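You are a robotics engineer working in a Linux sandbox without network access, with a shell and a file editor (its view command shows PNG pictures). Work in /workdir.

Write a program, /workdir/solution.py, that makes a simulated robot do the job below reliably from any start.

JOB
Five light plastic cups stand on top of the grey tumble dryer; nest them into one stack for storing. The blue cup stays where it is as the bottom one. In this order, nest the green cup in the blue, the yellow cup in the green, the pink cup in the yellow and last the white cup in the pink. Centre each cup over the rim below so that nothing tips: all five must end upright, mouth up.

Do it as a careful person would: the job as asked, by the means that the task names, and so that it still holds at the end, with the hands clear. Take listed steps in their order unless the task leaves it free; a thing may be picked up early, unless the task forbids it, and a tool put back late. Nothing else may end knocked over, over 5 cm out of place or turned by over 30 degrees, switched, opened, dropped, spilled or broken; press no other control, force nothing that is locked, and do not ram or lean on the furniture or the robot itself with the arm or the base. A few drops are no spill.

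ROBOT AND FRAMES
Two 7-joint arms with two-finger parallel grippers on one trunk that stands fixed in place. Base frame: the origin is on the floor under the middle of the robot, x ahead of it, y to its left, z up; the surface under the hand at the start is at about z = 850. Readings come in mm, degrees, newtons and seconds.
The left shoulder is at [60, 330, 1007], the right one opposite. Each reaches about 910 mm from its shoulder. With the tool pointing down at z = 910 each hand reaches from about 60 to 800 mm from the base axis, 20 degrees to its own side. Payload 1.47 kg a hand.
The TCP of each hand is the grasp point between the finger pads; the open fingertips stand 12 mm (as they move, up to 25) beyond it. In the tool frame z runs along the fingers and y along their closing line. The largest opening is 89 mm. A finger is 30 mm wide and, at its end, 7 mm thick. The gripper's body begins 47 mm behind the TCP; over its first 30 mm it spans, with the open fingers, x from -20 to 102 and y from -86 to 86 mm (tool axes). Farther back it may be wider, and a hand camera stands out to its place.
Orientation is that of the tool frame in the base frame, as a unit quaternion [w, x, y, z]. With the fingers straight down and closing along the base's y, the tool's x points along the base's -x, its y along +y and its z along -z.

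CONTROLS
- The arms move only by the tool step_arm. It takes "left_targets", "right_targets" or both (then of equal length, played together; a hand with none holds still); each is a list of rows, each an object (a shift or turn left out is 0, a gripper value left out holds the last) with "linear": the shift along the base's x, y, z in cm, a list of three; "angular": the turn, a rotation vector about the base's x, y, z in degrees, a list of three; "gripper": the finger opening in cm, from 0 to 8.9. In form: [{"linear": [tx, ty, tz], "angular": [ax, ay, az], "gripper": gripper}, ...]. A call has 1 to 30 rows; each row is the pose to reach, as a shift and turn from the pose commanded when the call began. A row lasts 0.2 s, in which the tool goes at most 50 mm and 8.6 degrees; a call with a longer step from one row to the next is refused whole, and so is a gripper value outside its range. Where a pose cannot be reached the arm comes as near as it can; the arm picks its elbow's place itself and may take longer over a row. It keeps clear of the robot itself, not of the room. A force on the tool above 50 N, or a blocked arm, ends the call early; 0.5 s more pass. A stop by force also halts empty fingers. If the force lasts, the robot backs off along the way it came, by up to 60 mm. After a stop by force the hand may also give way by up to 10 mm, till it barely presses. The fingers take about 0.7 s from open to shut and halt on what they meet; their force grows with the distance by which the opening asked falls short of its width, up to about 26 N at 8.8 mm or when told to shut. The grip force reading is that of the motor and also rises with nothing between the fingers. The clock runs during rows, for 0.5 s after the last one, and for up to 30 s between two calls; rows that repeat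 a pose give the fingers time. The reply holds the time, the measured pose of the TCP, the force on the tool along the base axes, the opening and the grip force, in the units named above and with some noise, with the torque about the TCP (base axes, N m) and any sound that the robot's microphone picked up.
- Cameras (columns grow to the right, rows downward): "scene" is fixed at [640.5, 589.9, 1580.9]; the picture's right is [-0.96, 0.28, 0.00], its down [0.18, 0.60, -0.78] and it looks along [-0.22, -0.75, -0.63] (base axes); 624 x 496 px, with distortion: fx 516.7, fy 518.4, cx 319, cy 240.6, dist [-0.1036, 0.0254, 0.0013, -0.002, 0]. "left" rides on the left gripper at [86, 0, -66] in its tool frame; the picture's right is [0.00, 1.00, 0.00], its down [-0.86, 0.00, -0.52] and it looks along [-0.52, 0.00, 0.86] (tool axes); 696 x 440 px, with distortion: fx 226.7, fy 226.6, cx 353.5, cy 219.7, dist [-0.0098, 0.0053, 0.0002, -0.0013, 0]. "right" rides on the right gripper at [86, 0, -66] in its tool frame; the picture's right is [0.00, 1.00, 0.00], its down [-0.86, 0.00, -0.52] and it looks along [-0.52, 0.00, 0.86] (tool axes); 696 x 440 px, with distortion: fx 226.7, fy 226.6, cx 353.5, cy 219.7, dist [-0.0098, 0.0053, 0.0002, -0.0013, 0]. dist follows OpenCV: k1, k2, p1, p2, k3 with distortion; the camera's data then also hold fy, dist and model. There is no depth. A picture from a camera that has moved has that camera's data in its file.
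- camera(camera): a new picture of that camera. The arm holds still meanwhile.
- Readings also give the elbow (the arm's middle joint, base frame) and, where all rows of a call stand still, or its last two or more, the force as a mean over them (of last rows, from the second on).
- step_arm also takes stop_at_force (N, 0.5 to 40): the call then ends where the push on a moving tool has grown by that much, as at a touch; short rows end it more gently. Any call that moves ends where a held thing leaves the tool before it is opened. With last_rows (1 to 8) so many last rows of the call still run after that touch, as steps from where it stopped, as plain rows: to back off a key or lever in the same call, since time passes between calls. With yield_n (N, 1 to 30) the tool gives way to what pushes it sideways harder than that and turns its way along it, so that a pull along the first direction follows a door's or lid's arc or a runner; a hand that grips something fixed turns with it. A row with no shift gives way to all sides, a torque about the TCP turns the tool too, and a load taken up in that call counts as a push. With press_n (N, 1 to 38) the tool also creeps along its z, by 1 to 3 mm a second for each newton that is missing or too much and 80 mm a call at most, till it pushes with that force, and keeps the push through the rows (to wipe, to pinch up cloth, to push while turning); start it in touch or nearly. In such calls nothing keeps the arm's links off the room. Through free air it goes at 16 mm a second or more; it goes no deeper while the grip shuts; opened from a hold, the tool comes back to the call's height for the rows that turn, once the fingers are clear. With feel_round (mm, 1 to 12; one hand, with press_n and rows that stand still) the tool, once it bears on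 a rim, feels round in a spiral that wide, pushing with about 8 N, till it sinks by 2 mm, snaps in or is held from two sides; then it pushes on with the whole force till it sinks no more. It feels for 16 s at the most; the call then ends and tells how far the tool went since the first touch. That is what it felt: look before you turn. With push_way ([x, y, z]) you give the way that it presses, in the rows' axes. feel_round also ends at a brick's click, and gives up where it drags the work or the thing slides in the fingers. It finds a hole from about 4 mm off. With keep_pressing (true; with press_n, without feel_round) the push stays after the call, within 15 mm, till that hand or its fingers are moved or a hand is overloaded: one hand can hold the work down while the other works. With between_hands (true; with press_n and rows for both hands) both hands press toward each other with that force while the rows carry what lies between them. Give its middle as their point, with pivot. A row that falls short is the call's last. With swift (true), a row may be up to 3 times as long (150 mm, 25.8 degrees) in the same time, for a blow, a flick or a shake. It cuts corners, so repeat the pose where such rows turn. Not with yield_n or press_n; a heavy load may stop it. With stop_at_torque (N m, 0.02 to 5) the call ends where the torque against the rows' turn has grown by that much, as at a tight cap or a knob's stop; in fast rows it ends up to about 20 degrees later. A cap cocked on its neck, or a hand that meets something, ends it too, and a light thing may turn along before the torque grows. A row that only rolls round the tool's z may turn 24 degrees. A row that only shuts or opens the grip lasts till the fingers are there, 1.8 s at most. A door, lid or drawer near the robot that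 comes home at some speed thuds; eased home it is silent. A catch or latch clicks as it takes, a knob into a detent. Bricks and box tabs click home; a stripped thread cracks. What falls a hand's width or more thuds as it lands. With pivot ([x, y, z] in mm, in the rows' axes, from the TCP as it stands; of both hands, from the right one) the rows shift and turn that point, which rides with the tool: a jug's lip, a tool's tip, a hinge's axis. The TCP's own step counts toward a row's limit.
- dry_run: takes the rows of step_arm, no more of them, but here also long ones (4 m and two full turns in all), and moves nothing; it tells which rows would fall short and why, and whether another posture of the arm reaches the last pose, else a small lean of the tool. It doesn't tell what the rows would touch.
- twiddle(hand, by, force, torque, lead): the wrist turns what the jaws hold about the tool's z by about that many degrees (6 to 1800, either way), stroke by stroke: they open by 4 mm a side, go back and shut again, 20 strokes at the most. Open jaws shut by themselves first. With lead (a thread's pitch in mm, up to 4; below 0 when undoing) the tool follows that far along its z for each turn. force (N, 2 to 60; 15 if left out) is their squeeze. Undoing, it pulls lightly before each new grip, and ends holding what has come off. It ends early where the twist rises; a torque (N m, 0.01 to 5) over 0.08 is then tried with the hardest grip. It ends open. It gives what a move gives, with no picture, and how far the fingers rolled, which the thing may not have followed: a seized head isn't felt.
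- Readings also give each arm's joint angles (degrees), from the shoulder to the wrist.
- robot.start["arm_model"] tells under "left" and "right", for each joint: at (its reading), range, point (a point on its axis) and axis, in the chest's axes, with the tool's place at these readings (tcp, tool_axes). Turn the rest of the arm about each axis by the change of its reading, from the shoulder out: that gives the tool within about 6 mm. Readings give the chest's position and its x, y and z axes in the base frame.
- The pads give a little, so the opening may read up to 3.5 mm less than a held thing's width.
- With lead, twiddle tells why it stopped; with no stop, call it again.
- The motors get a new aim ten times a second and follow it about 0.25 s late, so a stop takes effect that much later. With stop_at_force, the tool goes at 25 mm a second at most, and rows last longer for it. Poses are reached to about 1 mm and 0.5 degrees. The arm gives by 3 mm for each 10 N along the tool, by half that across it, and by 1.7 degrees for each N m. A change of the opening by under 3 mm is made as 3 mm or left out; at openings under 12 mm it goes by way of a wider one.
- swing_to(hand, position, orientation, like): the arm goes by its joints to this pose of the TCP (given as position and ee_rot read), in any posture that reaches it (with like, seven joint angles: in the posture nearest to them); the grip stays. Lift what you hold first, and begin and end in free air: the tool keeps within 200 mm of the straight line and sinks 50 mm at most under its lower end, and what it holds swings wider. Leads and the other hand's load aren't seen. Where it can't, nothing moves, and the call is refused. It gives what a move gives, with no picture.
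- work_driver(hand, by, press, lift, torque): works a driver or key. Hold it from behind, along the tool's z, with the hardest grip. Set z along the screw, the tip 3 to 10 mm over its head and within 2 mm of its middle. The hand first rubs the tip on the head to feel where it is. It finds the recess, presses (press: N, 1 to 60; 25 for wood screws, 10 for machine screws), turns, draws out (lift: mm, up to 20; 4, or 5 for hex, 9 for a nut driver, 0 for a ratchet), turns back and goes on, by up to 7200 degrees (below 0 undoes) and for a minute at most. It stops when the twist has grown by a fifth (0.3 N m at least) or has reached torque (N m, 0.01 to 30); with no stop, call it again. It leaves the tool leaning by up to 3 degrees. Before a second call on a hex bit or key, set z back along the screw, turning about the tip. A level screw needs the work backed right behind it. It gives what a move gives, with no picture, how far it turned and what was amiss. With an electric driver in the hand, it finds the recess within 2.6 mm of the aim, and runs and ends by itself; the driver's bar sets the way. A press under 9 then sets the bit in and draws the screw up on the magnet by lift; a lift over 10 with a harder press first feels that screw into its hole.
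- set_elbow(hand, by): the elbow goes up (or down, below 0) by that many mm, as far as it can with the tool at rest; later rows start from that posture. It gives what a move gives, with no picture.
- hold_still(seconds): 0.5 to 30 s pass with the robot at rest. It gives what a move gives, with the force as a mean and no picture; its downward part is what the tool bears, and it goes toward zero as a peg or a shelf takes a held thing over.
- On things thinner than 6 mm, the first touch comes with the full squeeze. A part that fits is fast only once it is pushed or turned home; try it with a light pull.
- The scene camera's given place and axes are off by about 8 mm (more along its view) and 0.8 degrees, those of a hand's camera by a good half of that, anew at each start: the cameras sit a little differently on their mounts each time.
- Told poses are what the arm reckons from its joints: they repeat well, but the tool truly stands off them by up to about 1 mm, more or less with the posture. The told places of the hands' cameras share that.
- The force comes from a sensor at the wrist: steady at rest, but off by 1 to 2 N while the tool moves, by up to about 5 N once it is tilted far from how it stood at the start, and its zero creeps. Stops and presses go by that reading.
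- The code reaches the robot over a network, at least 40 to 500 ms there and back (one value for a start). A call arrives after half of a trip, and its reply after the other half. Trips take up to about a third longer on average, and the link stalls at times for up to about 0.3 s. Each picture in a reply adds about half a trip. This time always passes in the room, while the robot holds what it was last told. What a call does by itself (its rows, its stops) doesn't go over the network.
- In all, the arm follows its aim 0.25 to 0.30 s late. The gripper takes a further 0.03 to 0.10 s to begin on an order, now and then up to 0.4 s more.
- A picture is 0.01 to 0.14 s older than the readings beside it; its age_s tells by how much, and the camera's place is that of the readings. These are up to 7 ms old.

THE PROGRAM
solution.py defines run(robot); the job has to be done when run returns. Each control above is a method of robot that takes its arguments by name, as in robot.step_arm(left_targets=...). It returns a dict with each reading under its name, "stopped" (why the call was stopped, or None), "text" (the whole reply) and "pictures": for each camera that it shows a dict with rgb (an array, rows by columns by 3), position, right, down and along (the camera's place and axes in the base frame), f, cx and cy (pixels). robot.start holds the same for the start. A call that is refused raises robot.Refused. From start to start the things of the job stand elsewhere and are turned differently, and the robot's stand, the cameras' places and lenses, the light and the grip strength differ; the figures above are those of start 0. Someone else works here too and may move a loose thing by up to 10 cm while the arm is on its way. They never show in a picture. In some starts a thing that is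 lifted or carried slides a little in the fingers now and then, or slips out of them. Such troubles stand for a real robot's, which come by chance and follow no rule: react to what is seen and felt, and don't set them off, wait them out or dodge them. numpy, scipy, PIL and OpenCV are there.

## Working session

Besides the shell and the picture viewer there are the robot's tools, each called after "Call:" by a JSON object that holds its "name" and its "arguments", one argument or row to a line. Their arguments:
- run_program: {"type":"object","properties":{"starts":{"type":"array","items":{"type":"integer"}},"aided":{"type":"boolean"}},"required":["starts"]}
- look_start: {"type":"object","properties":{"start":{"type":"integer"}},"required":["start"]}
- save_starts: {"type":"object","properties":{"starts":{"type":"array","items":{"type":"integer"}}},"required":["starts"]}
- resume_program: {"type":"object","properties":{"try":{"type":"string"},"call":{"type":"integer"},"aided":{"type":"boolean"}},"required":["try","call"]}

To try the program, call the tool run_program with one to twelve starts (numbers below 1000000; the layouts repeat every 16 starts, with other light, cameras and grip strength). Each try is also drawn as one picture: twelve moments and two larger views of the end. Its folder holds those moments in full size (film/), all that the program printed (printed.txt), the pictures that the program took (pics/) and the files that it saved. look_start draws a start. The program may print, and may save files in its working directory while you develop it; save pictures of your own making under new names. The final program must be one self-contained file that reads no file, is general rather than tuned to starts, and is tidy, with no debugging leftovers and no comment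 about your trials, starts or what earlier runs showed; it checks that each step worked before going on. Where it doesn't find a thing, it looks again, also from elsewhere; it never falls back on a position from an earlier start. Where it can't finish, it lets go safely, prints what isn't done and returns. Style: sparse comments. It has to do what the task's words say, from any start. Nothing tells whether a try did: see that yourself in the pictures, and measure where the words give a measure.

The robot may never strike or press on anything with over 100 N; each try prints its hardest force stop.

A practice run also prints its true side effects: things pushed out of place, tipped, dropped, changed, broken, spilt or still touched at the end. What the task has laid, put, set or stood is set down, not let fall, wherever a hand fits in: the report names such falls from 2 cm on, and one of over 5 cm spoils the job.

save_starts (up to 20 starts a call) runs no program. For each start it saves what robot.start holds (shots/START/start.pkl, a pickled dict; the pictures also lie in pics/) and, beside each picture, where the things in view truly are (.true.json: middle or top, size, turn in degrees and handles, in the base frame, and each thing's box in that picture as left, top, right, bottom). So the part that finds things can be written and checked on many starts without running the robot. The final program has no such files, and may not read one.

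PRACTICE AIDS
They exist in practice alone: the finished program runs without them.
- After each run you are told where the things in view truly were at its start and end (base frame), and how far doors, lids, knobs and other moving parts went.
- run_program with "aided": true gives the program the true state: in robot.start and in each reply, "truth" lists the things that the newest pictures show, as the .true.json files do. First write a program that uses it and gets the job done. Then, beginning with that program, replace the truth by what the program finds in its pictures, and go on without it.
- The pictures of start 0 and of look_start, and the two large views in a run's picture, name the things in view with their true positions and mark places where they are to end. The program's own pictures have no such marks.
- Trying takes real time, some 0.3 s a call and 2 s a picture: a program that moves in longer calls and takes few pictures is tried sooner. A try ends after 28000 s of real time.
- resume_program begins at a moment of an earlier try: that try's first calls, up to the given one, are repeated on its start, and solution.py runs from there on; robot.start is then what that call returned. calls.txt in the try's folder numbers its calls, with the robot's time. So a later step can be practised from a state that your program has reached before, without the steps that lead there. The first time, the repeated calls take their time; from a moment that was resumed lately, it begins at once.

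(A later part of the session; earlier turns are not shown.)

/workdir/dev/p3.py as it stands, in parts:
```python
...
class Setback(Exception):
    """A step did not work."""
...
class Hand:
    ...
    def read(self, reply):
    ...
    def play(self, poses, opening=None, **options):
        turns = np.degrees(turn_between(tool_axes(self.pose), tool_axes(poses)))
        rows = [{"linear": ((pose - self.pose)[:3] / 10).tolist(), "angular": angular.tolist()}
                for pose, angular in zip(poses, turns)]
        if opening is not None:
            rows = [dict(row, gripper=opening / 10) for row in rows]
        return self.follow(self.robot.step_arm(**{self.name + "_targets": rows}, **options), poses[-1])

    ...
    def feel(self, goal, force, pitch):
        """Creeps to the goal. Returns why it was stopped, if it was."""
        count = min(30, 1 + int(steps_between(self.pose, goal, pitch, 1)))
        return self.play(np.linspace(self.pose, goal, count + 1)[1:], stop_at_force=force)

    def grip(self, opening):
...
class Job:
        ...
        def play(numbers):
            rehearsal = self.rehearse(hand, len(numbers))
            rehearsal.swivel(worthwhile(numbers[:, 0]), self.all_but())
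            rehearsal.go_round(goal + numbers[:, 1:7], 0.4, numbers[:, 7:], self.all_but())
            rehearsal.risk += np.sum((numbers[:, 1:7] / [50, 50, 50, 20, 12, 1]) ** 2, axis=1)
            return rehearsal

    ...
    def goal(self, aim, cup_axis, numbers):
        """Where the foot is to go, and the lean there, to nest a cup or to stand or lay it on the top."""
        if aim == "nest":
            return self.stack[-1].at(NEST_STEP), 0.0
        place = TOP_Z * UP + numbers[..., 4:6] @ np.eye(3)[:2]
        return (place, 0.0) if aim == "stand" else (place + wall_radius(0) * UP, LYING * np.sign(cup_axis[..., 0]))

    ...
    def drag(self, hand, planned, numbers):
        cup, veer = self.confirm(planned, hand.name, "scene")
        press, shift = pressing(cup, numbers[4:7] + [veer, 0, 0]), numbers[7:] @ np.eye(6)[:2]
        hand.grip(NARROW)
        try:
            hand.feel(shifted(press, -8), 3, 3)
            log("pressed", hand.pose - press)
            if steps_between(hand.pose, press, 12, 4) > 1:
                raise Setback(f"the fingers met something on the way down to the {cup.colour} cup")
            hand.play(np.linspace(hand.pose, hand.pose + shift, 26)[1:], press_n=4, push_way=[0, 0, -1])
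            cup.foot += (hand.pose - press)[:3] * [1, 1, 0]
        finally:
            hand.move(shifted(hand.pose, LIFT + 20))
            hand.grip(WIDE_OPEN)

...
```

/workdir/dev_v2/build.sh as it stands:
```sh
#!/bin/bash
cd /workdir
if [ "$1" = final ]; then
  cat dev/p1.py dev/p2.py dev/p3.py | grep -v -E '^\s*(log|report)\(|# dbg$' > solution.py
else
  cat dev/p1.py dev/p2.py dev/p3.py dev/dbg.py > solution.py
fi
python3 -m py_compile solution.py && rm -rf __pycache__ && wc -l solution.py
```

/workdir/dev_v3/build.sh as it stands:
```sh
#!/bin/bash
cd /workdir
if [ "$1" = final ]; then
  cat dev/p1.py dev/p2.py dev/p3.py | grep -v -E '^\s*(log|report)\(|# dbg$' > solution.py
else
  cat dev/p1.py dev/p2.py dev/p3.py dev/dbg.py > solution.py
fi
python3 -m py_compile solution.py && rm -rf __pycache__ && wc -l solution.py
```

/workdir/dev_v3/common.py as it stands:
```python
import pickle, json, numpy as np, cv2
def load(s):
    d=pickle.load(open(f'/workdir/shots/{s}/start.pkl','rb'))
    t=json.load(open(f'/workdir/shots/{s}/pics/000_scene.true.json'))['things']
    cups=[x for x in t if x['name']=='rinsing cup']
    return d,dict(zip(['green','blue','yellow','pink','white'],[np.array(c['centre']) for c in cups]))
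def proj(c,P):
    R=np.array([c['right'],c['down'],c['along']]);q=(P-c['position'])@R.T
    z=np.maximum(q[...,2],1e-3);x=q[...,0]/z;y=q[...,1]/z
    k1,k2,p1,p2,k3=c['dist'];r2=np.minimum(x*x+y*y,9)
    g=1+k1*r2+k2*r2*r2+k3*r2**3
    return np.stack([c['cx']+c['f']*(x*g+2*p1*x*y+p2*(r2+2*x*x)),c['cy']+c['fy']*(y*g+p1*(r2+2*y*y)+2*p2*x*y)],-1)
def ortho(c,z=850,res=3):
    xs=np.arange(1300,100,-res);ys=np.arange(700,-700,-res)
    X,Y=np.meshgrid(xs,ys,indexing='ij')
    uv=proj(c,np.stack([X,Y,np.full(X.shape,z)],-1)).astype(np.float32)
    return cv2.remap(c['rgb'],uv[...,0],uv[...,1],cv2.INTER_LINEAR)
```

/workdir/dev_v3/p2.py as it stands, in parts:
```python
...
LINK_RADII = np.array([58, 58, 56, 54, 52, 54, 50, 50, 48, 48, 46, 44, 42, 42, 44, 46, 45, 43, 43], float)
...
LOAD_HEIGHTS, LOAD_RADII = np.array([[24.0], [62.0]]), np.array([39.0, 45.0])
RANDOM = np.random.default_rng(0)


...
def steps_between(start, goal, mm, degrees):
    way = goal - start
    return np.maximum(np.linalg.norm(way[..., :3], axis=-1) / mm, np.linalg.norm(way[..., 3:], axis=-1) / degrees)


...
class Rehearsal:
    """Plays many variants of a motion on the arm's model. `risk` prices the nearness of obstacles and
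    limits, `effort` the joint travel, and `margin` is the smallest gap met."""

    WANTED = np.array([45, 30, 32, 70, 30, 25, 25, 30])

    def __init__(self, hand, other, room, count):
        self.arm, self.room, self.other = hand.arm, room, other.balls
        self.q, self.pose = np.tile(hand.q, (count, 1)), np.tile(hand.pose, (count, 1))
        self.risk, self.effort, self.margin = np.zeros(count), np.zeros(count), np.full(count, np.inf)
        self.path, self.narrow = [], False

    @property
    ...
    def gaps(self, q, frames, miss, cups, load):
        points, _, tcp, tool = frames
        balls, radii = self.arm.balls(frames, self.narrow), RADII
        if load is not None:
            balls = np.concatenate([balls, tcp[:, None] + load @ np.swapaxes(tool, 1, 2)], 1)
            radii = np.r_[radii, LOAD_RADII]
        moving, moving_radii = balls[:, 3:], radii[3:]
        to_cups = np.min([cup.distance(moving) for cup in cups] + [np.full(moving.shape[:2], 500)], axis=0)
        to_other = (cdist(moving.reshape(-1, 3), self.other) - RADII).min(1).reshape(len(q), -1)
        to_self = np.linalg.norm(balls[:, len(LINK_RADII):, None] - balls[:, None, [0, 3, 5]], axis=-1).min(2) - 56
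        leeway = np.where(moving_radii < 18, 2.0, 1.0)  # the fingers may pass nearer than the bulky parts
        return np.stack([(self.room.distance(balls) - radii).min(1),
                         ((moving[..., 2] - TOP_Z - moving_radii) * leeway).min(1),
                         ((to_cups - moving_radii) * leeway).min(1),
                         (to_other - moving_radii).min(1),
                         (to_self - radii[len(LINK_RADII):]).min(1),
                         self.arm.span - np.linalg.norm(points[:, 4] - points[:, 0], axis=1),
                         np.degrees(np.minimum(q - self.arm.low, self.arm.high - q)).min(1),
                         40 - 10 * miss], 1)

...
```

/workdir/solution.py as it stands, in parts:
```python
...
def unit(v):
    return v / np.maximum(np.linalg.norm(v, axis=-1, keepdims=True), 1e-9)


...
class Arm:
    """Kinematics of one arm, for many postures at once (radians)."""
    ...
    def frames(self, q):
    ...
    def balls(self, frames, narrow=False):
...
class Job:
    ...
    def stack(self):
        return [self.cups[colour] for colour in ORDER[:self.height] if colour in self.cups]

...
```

View /workdir/dev/pole.png

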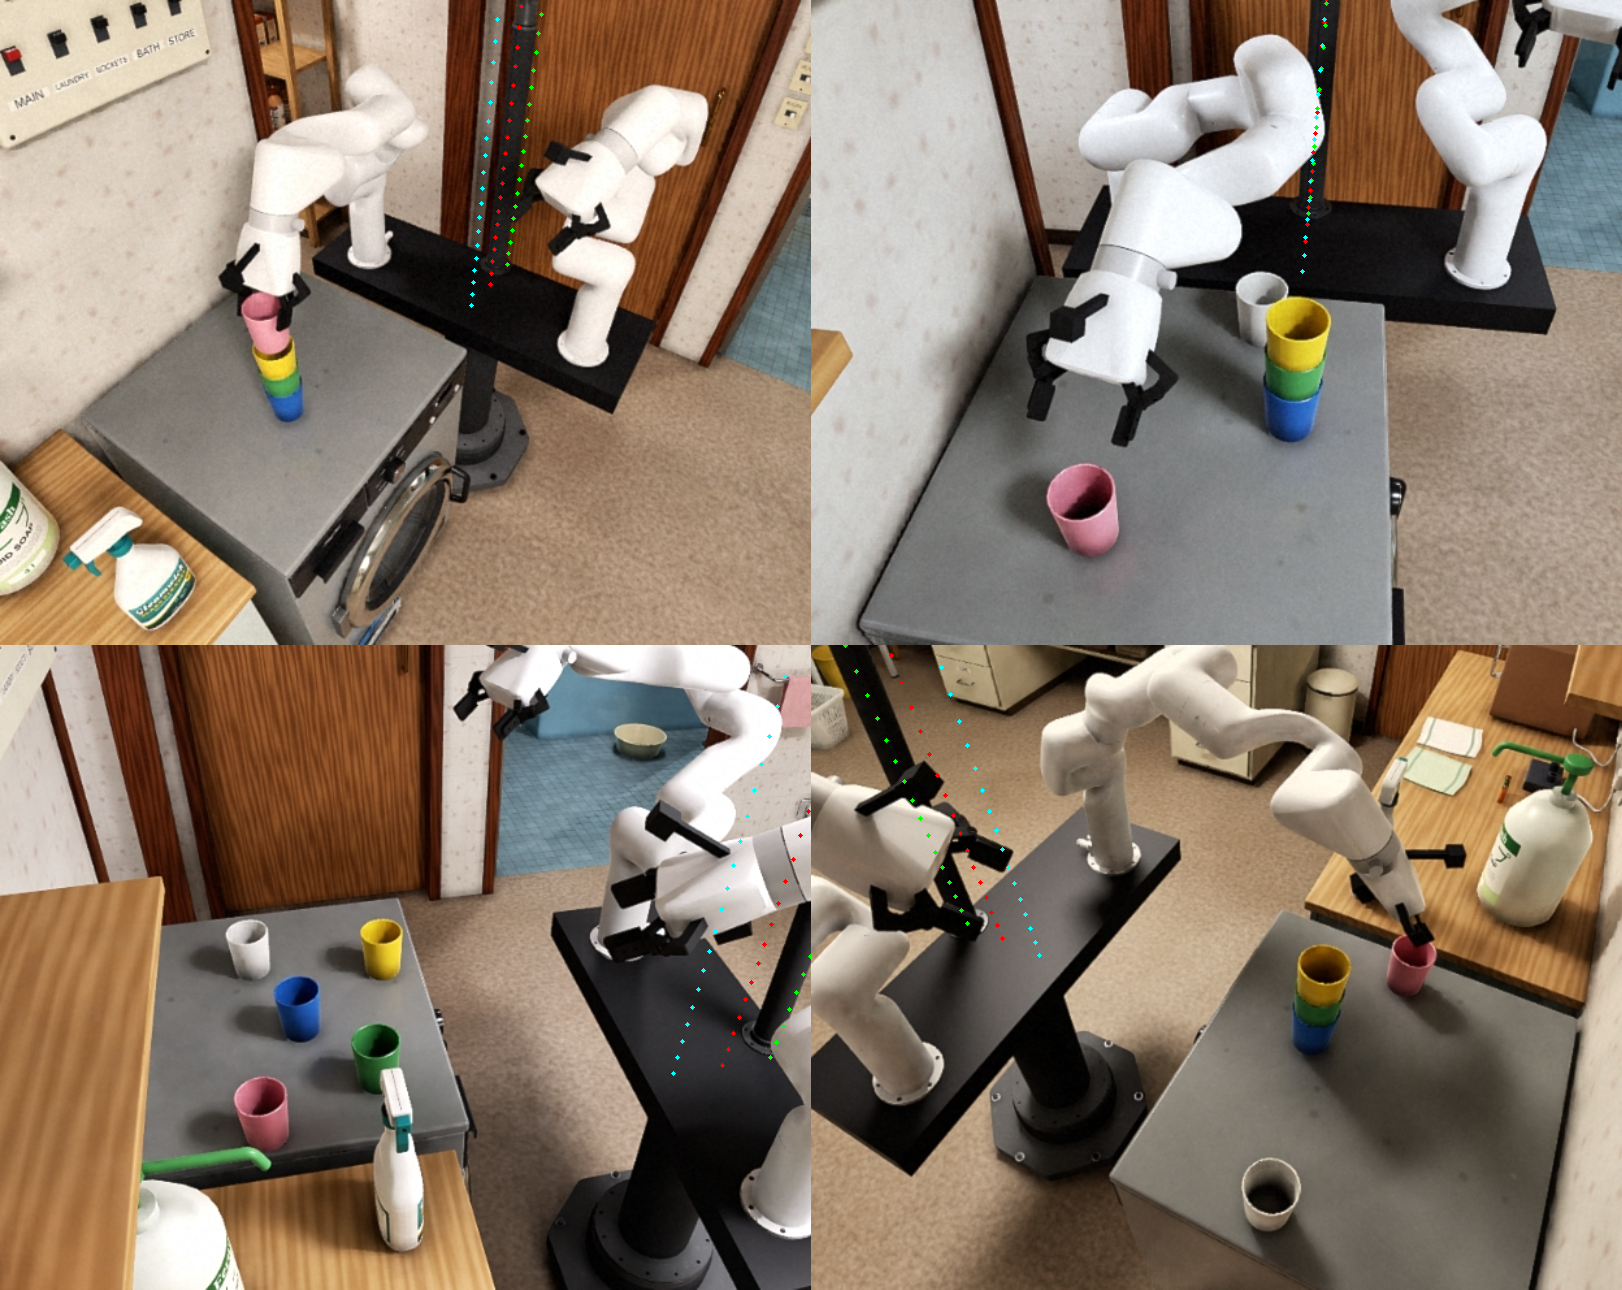

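```bash
cd /workdir && cat dev/t_plan.py | head -80; python3 - <<'E'
import json,cv2,numpy as np,glob,pickle,sys
sys.path.insert(0,'.')
sys.dont_write_bytecode=True
import solution as S
# mast fit: darkness profile across candidate axis
best=[]
files=[f for f in sorted(glob.glob('shots/*/pics/*_scene.png'))][:60]
data=[]
for f in files:
    im=cv2.cvtColor(cv2.imread(f),cv2.COLOR_BGR2GRAY).astype(np.float32); c=json.load(open(f[:-4]+'.json'))
    data.append((im,c))
def score(x,y,r):
    tot=0;n=0
    for im,c in data:
        R=np.array([c['right'],c['down'],c['along']]);p=np.array(c['position'])
        K=np.array([[c['f'],0,c['cx']],[0,c.get('fy',c['f']),c['cy']],[0,0,1]])
        z=np.arange(800,1300,20.)
        P=np.stack([x+0*z,y+0*z,z],1)
        d=(p-P)*[1,1,0]; s=S.unit(np.cross(d,[0,0,1]))
        for sg in(1,-1):
            v=[]
            for rr in (r-5,r+5):
                q=(P+sg*rr*s-p)@R.T
                u=cv2.projectPoints(q.reshape(-1,1,3),np.zeros(3),np.zeros(3),K,np.array(c['dist']))[0].reshape(-1,2).astype(np.float32)
                ok=(u[:,0]>1)&(u[:,0]<im.shape[1]-2)&(u[:,1]>1)&(u[:,1]<im.shape[0]-2)&(np.abs(q[:,0]/q[:,2])<0.9)
                v.append(cv2.remap(im,u[None],None,cv2.INTER_LINEAR)[0])
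            tot+=np.sum(ok*np.clip(v[1]-v[0],-30,30)*(v[0]<80));n+=1
    return tot/n
res=[(score(x,0,r),x,r) for x in range(-110,-40,5) for r in (18,22,26,30,34)]
print(sorted(res)[::-1][:6],len(files))
st=pickle.load(open(sorted(glob.glob('shots/*/start.pkl'))[0],'rb'))
arm=S.Arm(st['arm_model']['right'],st)
for q in ([-59.2,-91.8,62.6,154.8,51.8,71.8,24.4],[-47.8,-73.7,69.4,159.9,38.9,52.7,46.2]):
    fr=arm.frames(np.radians(q)[None]); b=arm.balls(fr)[0]
    _,x,r=max(res)
    g=np.hypot(b[:,0]-x,b[:,1])-r-S.RADII
    print(fr[2].round(),fr[0][0,3].round(),g[:12].round())
print(st['arm_model']['right']['range'])
E
```

```text
import sys,time; sys.path.insert(0,'/workdir/dev')
from common import *
exec(open('/workdir/dev/p1.py').read()+open('/workdir/dev/p2.py').read()+open('/workdir/dev/p3.py').read())
np.set_printoptions(precision=1,suppress=True,linewidth=200)
V=False
def log(*a):
    if V and a[0] in('plan','carry'): print(' '.join(' '.join(map(str,a)).split()))
rooms=pickle.load(open('/workdir/dev/rooms.pkl','rb'))
class Mock:
    class Refused(Exception): pass
    def __init__(s,r):
        s.start=r; s.arm={h:Arm(r['arm_model'][h],r) for h in HANDS}; s.q={h:np.radians([r[h+'_joint angles']]) for h in HANDS}
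        s.cmd={h:[x[0] for x in s.arm[h].frames(s.q[h])[2:]] for h in HANDS}; s.job=None; s.worst=np.full(8,1e3)
    def reply(s):
        r={'stopped':None}
        for h in HANDS:
            f=s.arm[h].frames(s.q[h]); r[h+'_position']=f[2][0]; r[h+'_ee_rot']=np.roll(Rotation.from_matrix(f[3][0]).as_quat(),1); r[h+'_joint angles']=np.degrees(s.q[h][0]); r[h+'_grip_width']=73.
        return r
    def step_arm(s,**k):
        for h in HANDS:
            if h+'_targets' in k:
                p,R=s.cmd[h]; rows=k[h+'_targets']; assert len(rows)<=30
                last=(p,R)
                for row in rows:
                    c=[p+10*np.array(row['linear']),turn(np.radians(row['angular']))@R]
                    assert np.linalg.norm(c[0]-last[0])<50 and np.degrees(np.linalg.norm(turn_between(last[1],c[1])))<8.6
                    last=c
                    s.q[h]=s.arm[h].reach(s.q[h],c[0][None],c[1][None])[0]
                s.cmd[h]=c
        return s.reply()
    def swing_to(s,hand,position,orientation,like):
        s.q[hand]=np.radians([like]); return s.reply()
def simulate(job,c,aims):
    cup=job.cups[c]
    aim,hand,numbers,reh=job.plan(cup)
    if aim=='drag':
        hand.swivel(worthwhile(numbers[0])); hand.move(*[q[0] for q in reh.path]); cup.foot[:2]+=numbers[7:]; job.park()
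        return f'drag/{hand.name[0]} t{numbers[5]:.0f} r{numbers[6]:.0f} by{numbers[7:].round()} m{reh.margin[0]:.0f} risk{reh.risk[0]:.0f} |'
    hover,poise,grasp=job.approach(cup,aim,numbers[4:8])
    hand.swivel(worthwhile(numbers[0])); hand.move(reh.path[0][0],hover,poise,grasp); hand.hold(cup); hand.move(shifted(grasp,LIFT))
    n=job.carry(hand,aim,numbers[8:])
    target,lean=job.goal(aim,hand.cup_axis,n); seat=hand.bringing(target,lean)
    hand.move(shifted(seat,LIFT),seat)
    cup.state={'nest':'nested','stand':'standing','lay':'lying'}[aim]
    job.release(hand); job.park()
    return f'{aim}/{hand.name[0]} t{numbers[5]:.0f} r{numbers[6]:.0f} h{numbers[7]:.0f} z{abs(n[3]):.0f} m{reh.margin[0]:.0f} risk{reh.risk[0]:.0f} |'
def setup(s):
    r,t=load(s%16)
    m=Mock(r); job=Job(m); job.room=Room.__new__(Room); job.room.__dict__=rooms[s%16]
    job.cups={c:Cup(c,t[c]*[1,1,0]+[0,0,850]) for c in ORDER}
    job.park()
    return job
def aims_for(cup): return ("nest", "stand") if cup.lean < 30 else ("stand", "lay") if cup.lean < 150 else ("lay",)
if __name__=='__main__':
  args=sys.argv[1:]
  if args[0]=='v': V=True; args=args[1:]
  mode=args[0]
  for s in map(int,args[1:]):
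    t0=time.time(); rng=np.random.default_rng(s); job=setup(s); out=[]
    try:
      if mode=='job':
        if s>=16:
            c=ORDER[rng.integers(5)]
            while True:
                p=job.cups[c].foot+heading(rng.uniform(0,360))*rng.uniform(50,100)
                if job.room.inside(p)>40 and min(np.linalg.norm(o.foot-p) for o in job.all_but(c))>85: break
            job.cups[c].foot=p; out+=['moved',c,p]
        for c in ORDER[1:]:
            for k in range(3):
                out.append(simulate(job,c,aims_for(job.cups[c])))
                if job.cups[c].state=='nested': break
            job.height+=1
      elif mode=='six':
        job=setup(6); job.cups['blue'].foot[:2]=[733,100]+rng.normal(size=2)*3
        for i in (1,2): job.cups[ORDER[i]]=Cup(ORDER[i],job.cups['blue'].at(NEST_STEP*i),UP,'nested')
        job.height=3; sw=rng.uniform(-1.5,1.0); job.hands[0].swivel(sw); out+=[round(sw,1),simulate(job,'pink',None)]
      else:
        k=3 if mode=='case' else rng.integers(1,5); c=ORDER[k]
        for i in range(1,k): job.cups[ORDER[i]]=Cup(ORDER[i],job.cups['blue'].at(NEST_STEP*i),UP,'nested')
        job.height=k
[(np.float32(110.12697), -100, 26), (np.float32(107.05864), -95, 26), (np.float32(104.69661), -90, 34), (np.float32(98.93586), -105, 26), (np.float32(98.65056), -100, 30), (np.float32(96.33076), -110, 22)] 60
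[[ 379. -344.  964.]] [ -51.  -54. 1022.] [282. 287. 193. 128.  61.  -7.  -4.  38.  49.  84. 132. 181.]
[[ 378. -345.  924.]] [ -89.  -92. 1107.] [282. 268. 179. 143.  89.  13.  47.  80.  65.  69. 120. 172.]
[[-175.0, 175.0], [-116.0, 118.0], [-175.0, 175.0], [-3.0, 181.0], [-175.0, 175.0], [-95.0, 178.0], [-175.0, 175.0]]
```

```bash
cd /workdir && cp -r dev_v3 /tmp/dev_v3_keep 2>/dev/null; mkdir -p dev_v4 && cp dev/p?.py dev_v4/ && grep -n "feel(" dev/p3.py dev/dbg.py dev/inj_drop.py && export OMP_NUM_THREADS=1 && (python3 dev/t_plan.py job 0 1 2 3 4 5 6 7 > /tmp/before_a.txt & python3 dev/t_plan.py job 8 9 10 11 12 13 14 15 > /tmp/before_b.txt; wait); cat /tmp/before_a.txt /tmp/before_b.txt
```

```text
dev/p3.py:74:    def feel(self, goal, force, pitch):
dev/p3.py:491:            hand.feel(shifted(press, -8), 3, 3)
dev/p3.py:511:            if hand.feel(poise, 5, 5):
dev/p3.py:513:        if hand.feel(grasp, 4, 5):
dev/p3.py:571:            hand.feel(self.over_stack(hand, -SINK - 3), force, 2.5)
dev/p3.py:608:        hand.feel(shifted(seat, -10), 3, 2.5)
0 nest/l t19 r0 h74 z71 m23 risk2 | nest/r t22 r0 h74 z30 m30 risk1 | nest/r t55 r0 h74 z4 m32 risk4 | nest/r t20 r0 h74 z103 m30 risk3 | 22
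1 nest/l t29 r0 h74 z1 m31 risk1 | nest/r t24 r0 h74 z7 m32 risk2 | nest/l t36 r0 h74 z4 m23 risk3 | nest/r t35 r0 h74 z3 m23 risk3 | 20
2 nest/l t16 r0 h74 z2 m31 risk1 | nest/r t24 r0 h74 z7 m29 risk1 | nest/r t26 r0 h74 z73 m29 risk2 | nest/r t25 r0 h74 z71 m28 risk3 | 16
3 nest/l t21 r0 h74 z1 m33 risk1 | nest/r t21 r0 h74 z75 m32 risk1 | nest/l t52 r0 h74 z2 m25 risk2 | nest/r t33 r0 h74 z27 m30 risk3 | 20
4 nest/l t12 r0 h74 z55 m31 risk1 | nest/l t15 r0 h74 z88 m30 risk1 | nest/r t37 r0 h74 z66 m31 risk3 | nest/r t19 r0 h74 z172 m35 risk3 | 16
5 nest/l t34 r0 h74 z7 m34 risk1 | nest/l t15 r0 h74 z26 m29 risk1 | nest/r t40 r0 h74 z11 m24 risk6 | nest/r t14 r0 h74 z114 m31 risk3 | 14
6 nest/l t21 r0 h74 z3 m34 risk1 | nest/l t31 r0 h74 z1 m31 risk2 | nest/l t32 r0 h74 z172 m12 risk20 | nest/r t54 r0 h74 z1 m26 risk3 | 37
7 nest/l t12 r0 h74 z37 m31 risk1 | nest/r t16 r0 h74 z71 m33 risk1 | nest/l t30 r0 h74 z6 m30 risk2 | nest/r t30 r0 h74 z2 m29 risk3 | 14
8 nest/l t16 r0 h74 z2 m32 risk1 | nest/l t24 r0 h74 z3 m31 risk1 | nest/r t68 r0 h74 z28 m22 risk9 | nest/l t37 r0 h74 z1 m31 risk3 | 20
9 nest/l t31 r0 h74 z1 m33 risk1 | nest/r t20 r0 h74 z40 m31 risk1 | nest/r t34 r0 h74 z113 m26 risk4 | nest/r t28 r0 h74 z2 m27 risk3 | 20
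10 nest/l t30 r0 h74 z2 m25 risk1 | nest/r t28 r0 h74 z31 m31 risk1 | nest/r t55 r0 h74 z187 m15 risk11 | nest/r t41 r0 h74 z0 m31 risk3 | 14
11 nest/l t37 r0 h74 z17 m29 risk1 | nest/l t31 r0 h74 z13 m31 risk1 | nest/r t27 r0 h74 z1 m28 risk7 | nest/r t34 r0 h74 z1 m20 risk4 | 19
12 nest/l t19 r0 h74 z12 m33 risk1 | nest/r t21 r0 h74 z1 m30 risk1 | nest/l t36 r0 h74 z2 m28 risk2 | nest/r t27 r0 h74 z14 m28 risk3 | 19
13 nest/r t28 r0 h74 z3 m31 risk1 | nest/r t26 r0 h74 z14 m29 risk1 | nest/l t53 r0 h74 z2 m29 risk3 | nest/r t40 r0 h74 z4 m31 risk3 | 14
14 nest/l t20 r0 h74 z3 m32 risk1 | nest/r t18 r0 h74 z34 m31 risk1 | nest/l t40 r0 h74 z22 m25 risk3 | nest/r t24 r0 h74 z127 m28 risk3 | 16
15 nest/l t23 r0 h74 z4 m32 risk1 | nest/r t22 r0 h74 z37 m31 risk1 | nest/r t46 r0 h74 z1 m31 risk2 | nest/l t41 r0 h74 z4 m31 risk3 | 21
```

```bash
cd /workdir && python3 - <<'E'
def sub(f,a,b):
    s=open(f).read(); assert s.count(a)==1,(f,a,s.count(a)); open(f,'w').write(s.replace(a,b))
sub('dev/p2.py','''RANDOM = np.random.default_rng(0)
''','''MAST, MAST_RADIUS = np.array([-100.0, 0.0]), 38.0  # the post between the shoulders, with the controller's margin
RANDOM = np.random.default_rng(0)
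''')
sub('dev/p2.py','''        leeway = np.where(''','''        to_mast = np.linalg.norm(moving[..., :2] - MAST, axis=-1) - MAST_RADIUS
        leeway = np.where(''')
sub('dev/p2.py','''                         (to_self - radii[len(LINK_RADII):]).min(1),
''','''                         (to_self - radii[len(LINK_RADII):]).min(1),
                         (to_mast - moving_radii).min(1),
''')
sub('dev/p2.py','''np.array([45, 30, 32, 70, 30, 25, 25, 30])''','''np.array([45, 30, 32, 70, 30, 35, 25, 25, 30])''')
sub('dev/p3.py','''        """Creeps to the goal. Returns why it was stopped, if it was."""''','''        """Creeps toward the goal until something is touched. Returns whether it got there."""''')
sub('dev/p3.py','''        return self.play(np.linspace(self.pose, goal, count + 1)[1:], stop_at_force=force)
''','''        stopped = self.play(np.linspace(self.pose, goal, count + 1)[1:], stop_at_force=force)
        return not stopped and steps_between(self.pose, goal, 6, 3) < 1
''')
sub('dev/p3.py','''            if hand.feel(poise, 5, 5):
                raise Setback(f"the hand met something above the {colour} cup")
        if hand.feel(grasp, 4, 5):
            raise Setback(f"the fingers met something on the way down to the {colour} cup")
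''','''            if not hand.feel(poise, 5, 5):
                raise Setback(f"the hand was held up above the {colour} cup")
        if not hand.feel(grasp, 4, 5):
            raise Setback(f"the fingers were held up on the way down to the {colour} cup")
''')
sub('dev/p3.py','''f"the fingers met something on the way down to the {cup.colour} cup"''','''f"the fingers were held up on the way down to the {cup.colour} cup"''')
E
sed -i 's/np.full(8,1e3)/np.full(9,1e3)/' dev/t_plan.py
export OMP_NUM_THREADS=1 && (python3 dev/t_plan.py job 0 1 2 3 4 5 6 7 > /tmp/after_a.txt & python3 dev/t_plan.py job 8 9 10 11 12 13 14 15 > /tmp/after_b.txt; wait); cat /tmp/after_a.txt /tmp/after_b.txt; grep -n "gaps\|WANTED" dev/dbg.py dev/p3.py | head
```

```text
0 nest/l t19 r0 h74 z71 m23 risk2 | nest/r t12 r0 h74 z84 m31 risk1 | nest/r t57 r0 h74 z6 m32 risk4 | nest/r t22 r0 h74 z65 m27 risk3 | 21
1 nest/l t29 r0 h74 z1 m31 risk1 | nest/r t24 r0 h74 z7 m32 risk2 | nest/l t36 r0 h74 z4 m23 risk3 | nest/r t35 r0 h74 z3 m23 risk3 | 19
2 nest/l t16 r0 h74 z2 m31 risk1 | nest/r t24 r0 h74 z7 m29 risk1 | nest/r t26 r0 h74 z73 m29 risk2 | nest/r t25 r0 h74 z71 m28 risk3 | 16
3 nest/l t21 r0 h74 z1 m33 risk1 | nest/r t21 r0 h74 z75 m32 risk1 | nest/l t52 r0 h74 z2 m25 risk2 | nest/r t33 r0 h74 z27 m30 risk3 | 18
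4 nest/l t12 r0 h74 z55 m31 risk1 | nest/l t15 r0 h74 z88 m30 risk1 | nest/r t34 r0 h74 z70 m22 risk4 | nest/r t28 r0 h74 z75 m29 risk3 | 15
5 nest/l t34 r0 h74 z7 m34 risk1 | nest/l t15 r0 h74 z26 m29 risk1 | nest/r t40 r0 h74 z11 m24 risk6 | nest/l t41 r0 h74 z9 m32 risk3 | 14
6 nest/l t21 r0 h74 z3 m34 risk1 | nest/l t31 r0 h74 z1 m31 risk2 | nest/l t31 r0 h74 z174 m13 risk20 | nest/r t56 r0 h74 z5 m33 risk3 | 36
7 nest/l t11 r0 h74 z22 m30 risk1 | nest/r t25 r0 h74 z16 m30 risk1 | nest/l t29 r0 h74 z7 m30 risk2 | nest/r t31 r0 h74 z1 m30 risk3 | 17
8 nest/l t16 r0 h74 z2 m32 risk1 | nest/l t24 r0 h74 z3 m31 risk1 | nest/r t68 r0 h74 z28 m22 risk9 | nest/l t37 r0 h74 z1 m31 risk3 | 19
9 nest/l t31 r0 h74 z1 m33 risk1 | nest/r t20 r0 h74 z40 m31 risk1 | nest/r t34 r0 h74 z113 m26 risk4 | nest/r t28 r0 h74 z2 m27 risk3 | 19
10 nest/l t30 r0 h74 z2 m25 risk1 | nest/r t28 r0 h74 z31 m31 risk1 | nest/r t55 r0 h74 z187 m15 risk11 | nest/r t41 r0 h74 z0 m31 risk3 | 14
11 nest/l t37 r0 h74 z17 m29 risk1 | nest/l t31 r0 h74 z13 m31 risk1 | nest/r t25 r0 h74 z159 m20 risk6 | nest/r t41 r0 h74 z2 m27 risk4 | 16
12 nest/l t16 r0 h74 z21 m33 risk1 | nest/r t19 r0 h74 z8 m31 risk1 | nest/l t39 r0 h74 z7 m32 risk2 | nest/r t26 r0 h74 z35 m29 risk3 | 18
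13 nest/r t26 r0 h74 z14 m30 risk1 | nest/r t26 r0 h74 z3 m30 risk1 | nest/l t49 r0 h74 z3 m26 risk3 | nest/r t42 r0 h74 z0 m32 risk3 | 17
14 nest/l t19 r0 h74 z11 m28 risk1 | nest/r t22 r0 h74 z11 m32 risk1 | nest/l t47 r0 h74 z11 m27 risk3 | nest/r t27 r0 h74 z50 m30 risk3 | 16
15 nest/l t24 r0 h74 z0 m31 risk1 | nest/r t23 r0 h74 z42 m32 risk1 | nest/r t44 r0 h74 z4 m24 risk2 | nest/l t43 r0 h74 z3 m31 risk3 | 18
dev/p3.py:330:        gaps = [other.distance(places + 40 * UP) for other in self.all_but(colour)] + [self.room.inside(places) - 25]
dev/p3.py:331:        return np.maximum(115 - np.array(gaps), 0) * (colour != ORDER[0])
dev/p3.py:433:            gaps = np.min([other.distance(way) for other in others], axis=(0, 3))
dev/p3.py:436:            rehearsal.risk += 2 * np.sum(np.maximum(np.minimum(gaps[0], 45) - gaps, 0), axis=0)
```

```bash
cd /workdir && export OMP_NUM_THREADS=1 && (timeout 560 python3 dev/t_plan.py job $(seq 16 35) > /tmp/after_a.txt & timeout 560 python3 dev/t_plan.py lie $(seq 0 11) > /tmp/after_b.txt; wait); cut -c1-230 /tmp/after_a.txt /tmp/after_b.txt; dev/build.sh final; awk 'length>120 {print FILENAME":"NR": "length}' solution.py; diff solution.py dev/final_a.py; cp solution.py dev/final_b.py
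```

```text
16 moved yellow [513.9  91.7 850. ] nest/l t22 r0 h74 z86 m31 risk2 | nest/l t25 r0 h74 z18 m31 risk2 | nest/r t57 r0 h74 z1 m33 risk4 | nest/r t21 r0 h74 z103 m27 risk3 | 20
17 moved pink [718.6 133.1 850. ] nest/l t53 r0 h74 z0 m23 risk5 | nest/r t24 r0 h74 z7 m32 risk2 | nest/l t46 r0 h74 z90 m38 risk2 | nest/r t35 r0 h74 z3 m29 risk3 | 15
18 moved white [ 604.  -230.7  850. ] nest/l t15 r0 h74 z6 m32 risk1 | nest/r t19 r0 h74 z22 m31 risk1 | nest/r t28 r0 h74 z6 m30 risk2 | nest/r t24 r0 h74 z24 m29 risk3 | 16
19 moved yellow [428.3   8.2 850. ] nest/l t18 r0 h74 z0 m32 risk1 | nest/r t22 r0 h74 z10 m30 risk1 | nest/l t49 r0 h74 z13 m25 risk2 | nest/r t31 r0 h74 z40 m29 risk3 | 18
20 moved white [ 451.6 -146.4  850. ] nest/l t13 r0 h74 z61 m31 risk1 | nest/l t18 r0 h74 z55 m34 risk1 | nest/r t38 r0 h74 z15 m32 risk3 | nest/r t24 r0 h74 z62 m27 risk3 | 13
21 moved green [730.7  21.2 850. ] nest/l t26 r0 h74 z3 m31 risk1 | nest/l t18 r0 h74 z51 m33 risk1 | nest/r t45 r0 h74 z21 m28 risk5 | nest/r t29 r0 h74 z24 m23 risk3 | 13
22 moved pink [935.3 202.8 850. ] nest/l t19 r0 h74 z0 m32 risk1 | nest/l t29 r0 h74 z2 m30 risk2 | nest/l t69 r0 h74 z208 m9 risk35 | nest/r t53 r0 h74 z6 m24 risk3 | 35
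23 moved blue [560.4 -10.8 850. ] nest/l t14 r0 h74 z25 m32 risk1 | nest/l t26 r0 h74 z18 m30 risk2 | nest/l t33 r0 h74 z2 m31 risk2 | nest/r t31 r0 h74 z3 m30 risk3 | 18
24 moved green [614.6 291.  850. ] nest/l t15 r0 h74 z1 m32 risk1 | nest/l t21 r0 h74 z8 m32 risk1 | nest/r t67 r0 h74 z53 m22 risk9 | nest/l t31 r0 h74 z4 m29 risk3 | 18
25 moved yellow [549.8  20.1 850. ] nest/l t36 r0 h74 z4 m32 risk1 | nest/r t26 r0 h74 z23 m30 risk1 | nest/r t49 r0 h74 z5 m38 risk3 | nest/r t29 r0 h74 z2 m24 risk3 | 17
26 moved white [ 699.2 -143.9  850. ] nest/l t32 r0 h74 z3 m31 risk1 | nest/r t29 r0 h74 z18 m29 risk1 | nest/r t55 r0 h74 z127 m15 risk10 | nest/r t40 r0 h74 z3 m31 risk3 | 33
27 moved blue [632.1 -34.4 850. ] nest/l t41 r0 h74 z36 m36 risk2 | nest/r t36 r0 h74 z2 m36 risk2 | nest/r t24 r0 h74 z13 m23 risk7 | nest/l t61 r0 h74 z10 m33 risk4 | 16
28 moved pink [890.2  19.6 850. ] nest/l t17 r0 h74 z6 m34 risk1 | nest/l t22 r0 h74 z1 m29 risk1 | nest/l t69 r0 h74 z9 m14 risk8 | nest/r t24 r0 h74 z39 m22 risk3 | 60
29 moved white [ 746.1 -264.   850. ] nest/r t28 r0 h74 z4 m31 risk1 | nest/r t27 r0 h74 z4 m31 risk1 | nest/l t51 r0 h74 z1 m31 risk3 | nest/r t36 r0 h74 z20 m20 risk4 | 19
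30 moved blue [580.7   8.5 850. ] nest/l t18 r0 h74 z2 m29 risk1 | nest/r t14 r0 h74 z81 m32 risk1 | nest/r t35 r0 h74 z14 m25 risk2 | nest/r t30 r0 h74 z7 m30 risk3 | 16
31 moved yellow [572.2 -10.5 850. ] nest/l t23 r0 h74 z3 m31 risk1 | nest/l t32 r0 h74 z26 m31 risk1 | nest/r t49 r0 h74 z5 m27 risk2 | nest/r t33 r0 h74 z8 m30 risk3 | 19
32 moved white [500.8 -72.1 850. ] nest/l t27 r0 h74 z5 m30 risk2 | nest/l t22 r0 h74 z19 m29 risk1 | nest/r t54 r0 h74 z1 m30 risk4 | nest/r t44 r0 h74 z13 m32 risk3 | 21
33 moved white [ 735.9 -197.6  850. ] nest/r t37 r0 h74 z1 m28 risk1 | nest/r t23 r0 h74 z5 m31 risk2 | nest/l t39 r0 h74 z1 m30 risk3 | nest/r t38 r0 h74 z15 m30 risk3 | 20
34 moved blue [581.2   0.3 850. ] nest/l t16 r0 h74 z4 m33 risk1 | nest/r t16 r0 h74 z8 m30 risk1 | nest/r t8 r0 h74 z142 m9 risk29 | nest/r t20 r0 h74 z106 m27 risk3 | 60
35 moved blue [682.8  -1.  850. ] nest/l t22 r0 h74 z0 m36 risk1 | nest/l t23 r0 h74 z18 m32 risk1 | nest/l t72 r0 h74 z22 m23 risk3 | nest/r t34 r0 h74 z3 m30 risk3 | 25
0 white [443. -43.] 293 nest/l t-3 r2 h74 z48 m30 risk3 | 6
1 yellow [716. -93.] 112 lay/r t-4 r7 h29 z32 m21 risk3 | nest/r t-15 r-1 h74 z40 m34 risk2 | 69
2 white [ 619. -169.] 216 nest/r t-10 r4 h74 z43 m28 risk3 | 5
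3 white [ 563. -164.] 34 nest/r t-2 r0 h74 z50 m31 risk2 | 4
4 pink [ 780. -150.] 219 nest/r t-21 r7 h74 z51 m23 risk6 | 11
5 pink [ 695. -259.] 19 nest/r t1 r-10 h74 z225 m18 risk19 | 28
6 yellow [ 561. -142.] 355 nest/r t-3 r1 h74 z30 m32 risk1 | 5
7 white [ 638. -215.] 108 nest/r t-3 r-1 h74 z34 m32 risk2 | 5
8 pink [745.  65.] 313 lay/l t26 r-3 h10 z10 m30 risk1 | nest/l t-2 r0 h74 z35 m31 risk1 | 66
9 yellow [436. -41.] 258 nest/r t-6 r1 h74 z27 m29 risk1 | 5
10 white [ 712. -213.] 185 nest/r t-36 r6 h74 z45 m21 risk4 | 29
11 green [751. -16.] 53 nest/l t2 r-20 h74 z104 m5 risk17 | 36
1347 solution.py
497d496
< MAST, MAST_RADIUS = np.array([-100.0, 0.0]), 38.0  # the post between the shoulders, with the controller's margin
598c597
<     WANTED = np.array([45, 30, 32, 70, 30, 35, 25, 25, 30])
---
>     WANTED = np.array([45, 30, 32, 70, 30, 25, 25, 30])
620d618
<         to_mast = np.linalg.norm(moving[..., :2] - MAST, axis=-1) - MAST_RADIUS
627d624
<                          (to_mast - moving_radii).min(1),
765c762
<         """Creeps toward the goal until something is touched. Returns whether it got there."""
---
>         """Creeps to the goal. Returns why it was stopped, if it was."""
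767,768c764
<         stopped = self.play(np.linspace(self.pose, goal, count + 1)[1:], stop_at_force=force)
<         return not stopped and steps_between(self.pose, goal, 6, 3) < 1
---
>         return self.play(np.linspace(self.pose, goal, count + 1)[1:], stop_at_force=force)
1173c1169
<                 raise Setback(f"the fingers were held up on the way down to the {cup.colour} cup")
---
>                 raise Setback(f"the fingers met something on the way down to the {cup.colour} cup")
1190,1193c1186,1189
<             if not hand.feel(poise, 5, 5):
<                 raise Setback(f"the hand was held up above the {colour} cup")
<         if not hand.feel(grasp, 4, 5):
<             raise Setback(f"the fingers were held up on the way down to the {colour} cup")
---
>             if hand.feel(poise, 5, 5):
>                 raise Setback(f"the hand met something above the {colour} cup")
>         if hand.feel(grasp, 4, 5):
>             raise Setback(f"the fingers met something on the way down to the {colour} cup")
```

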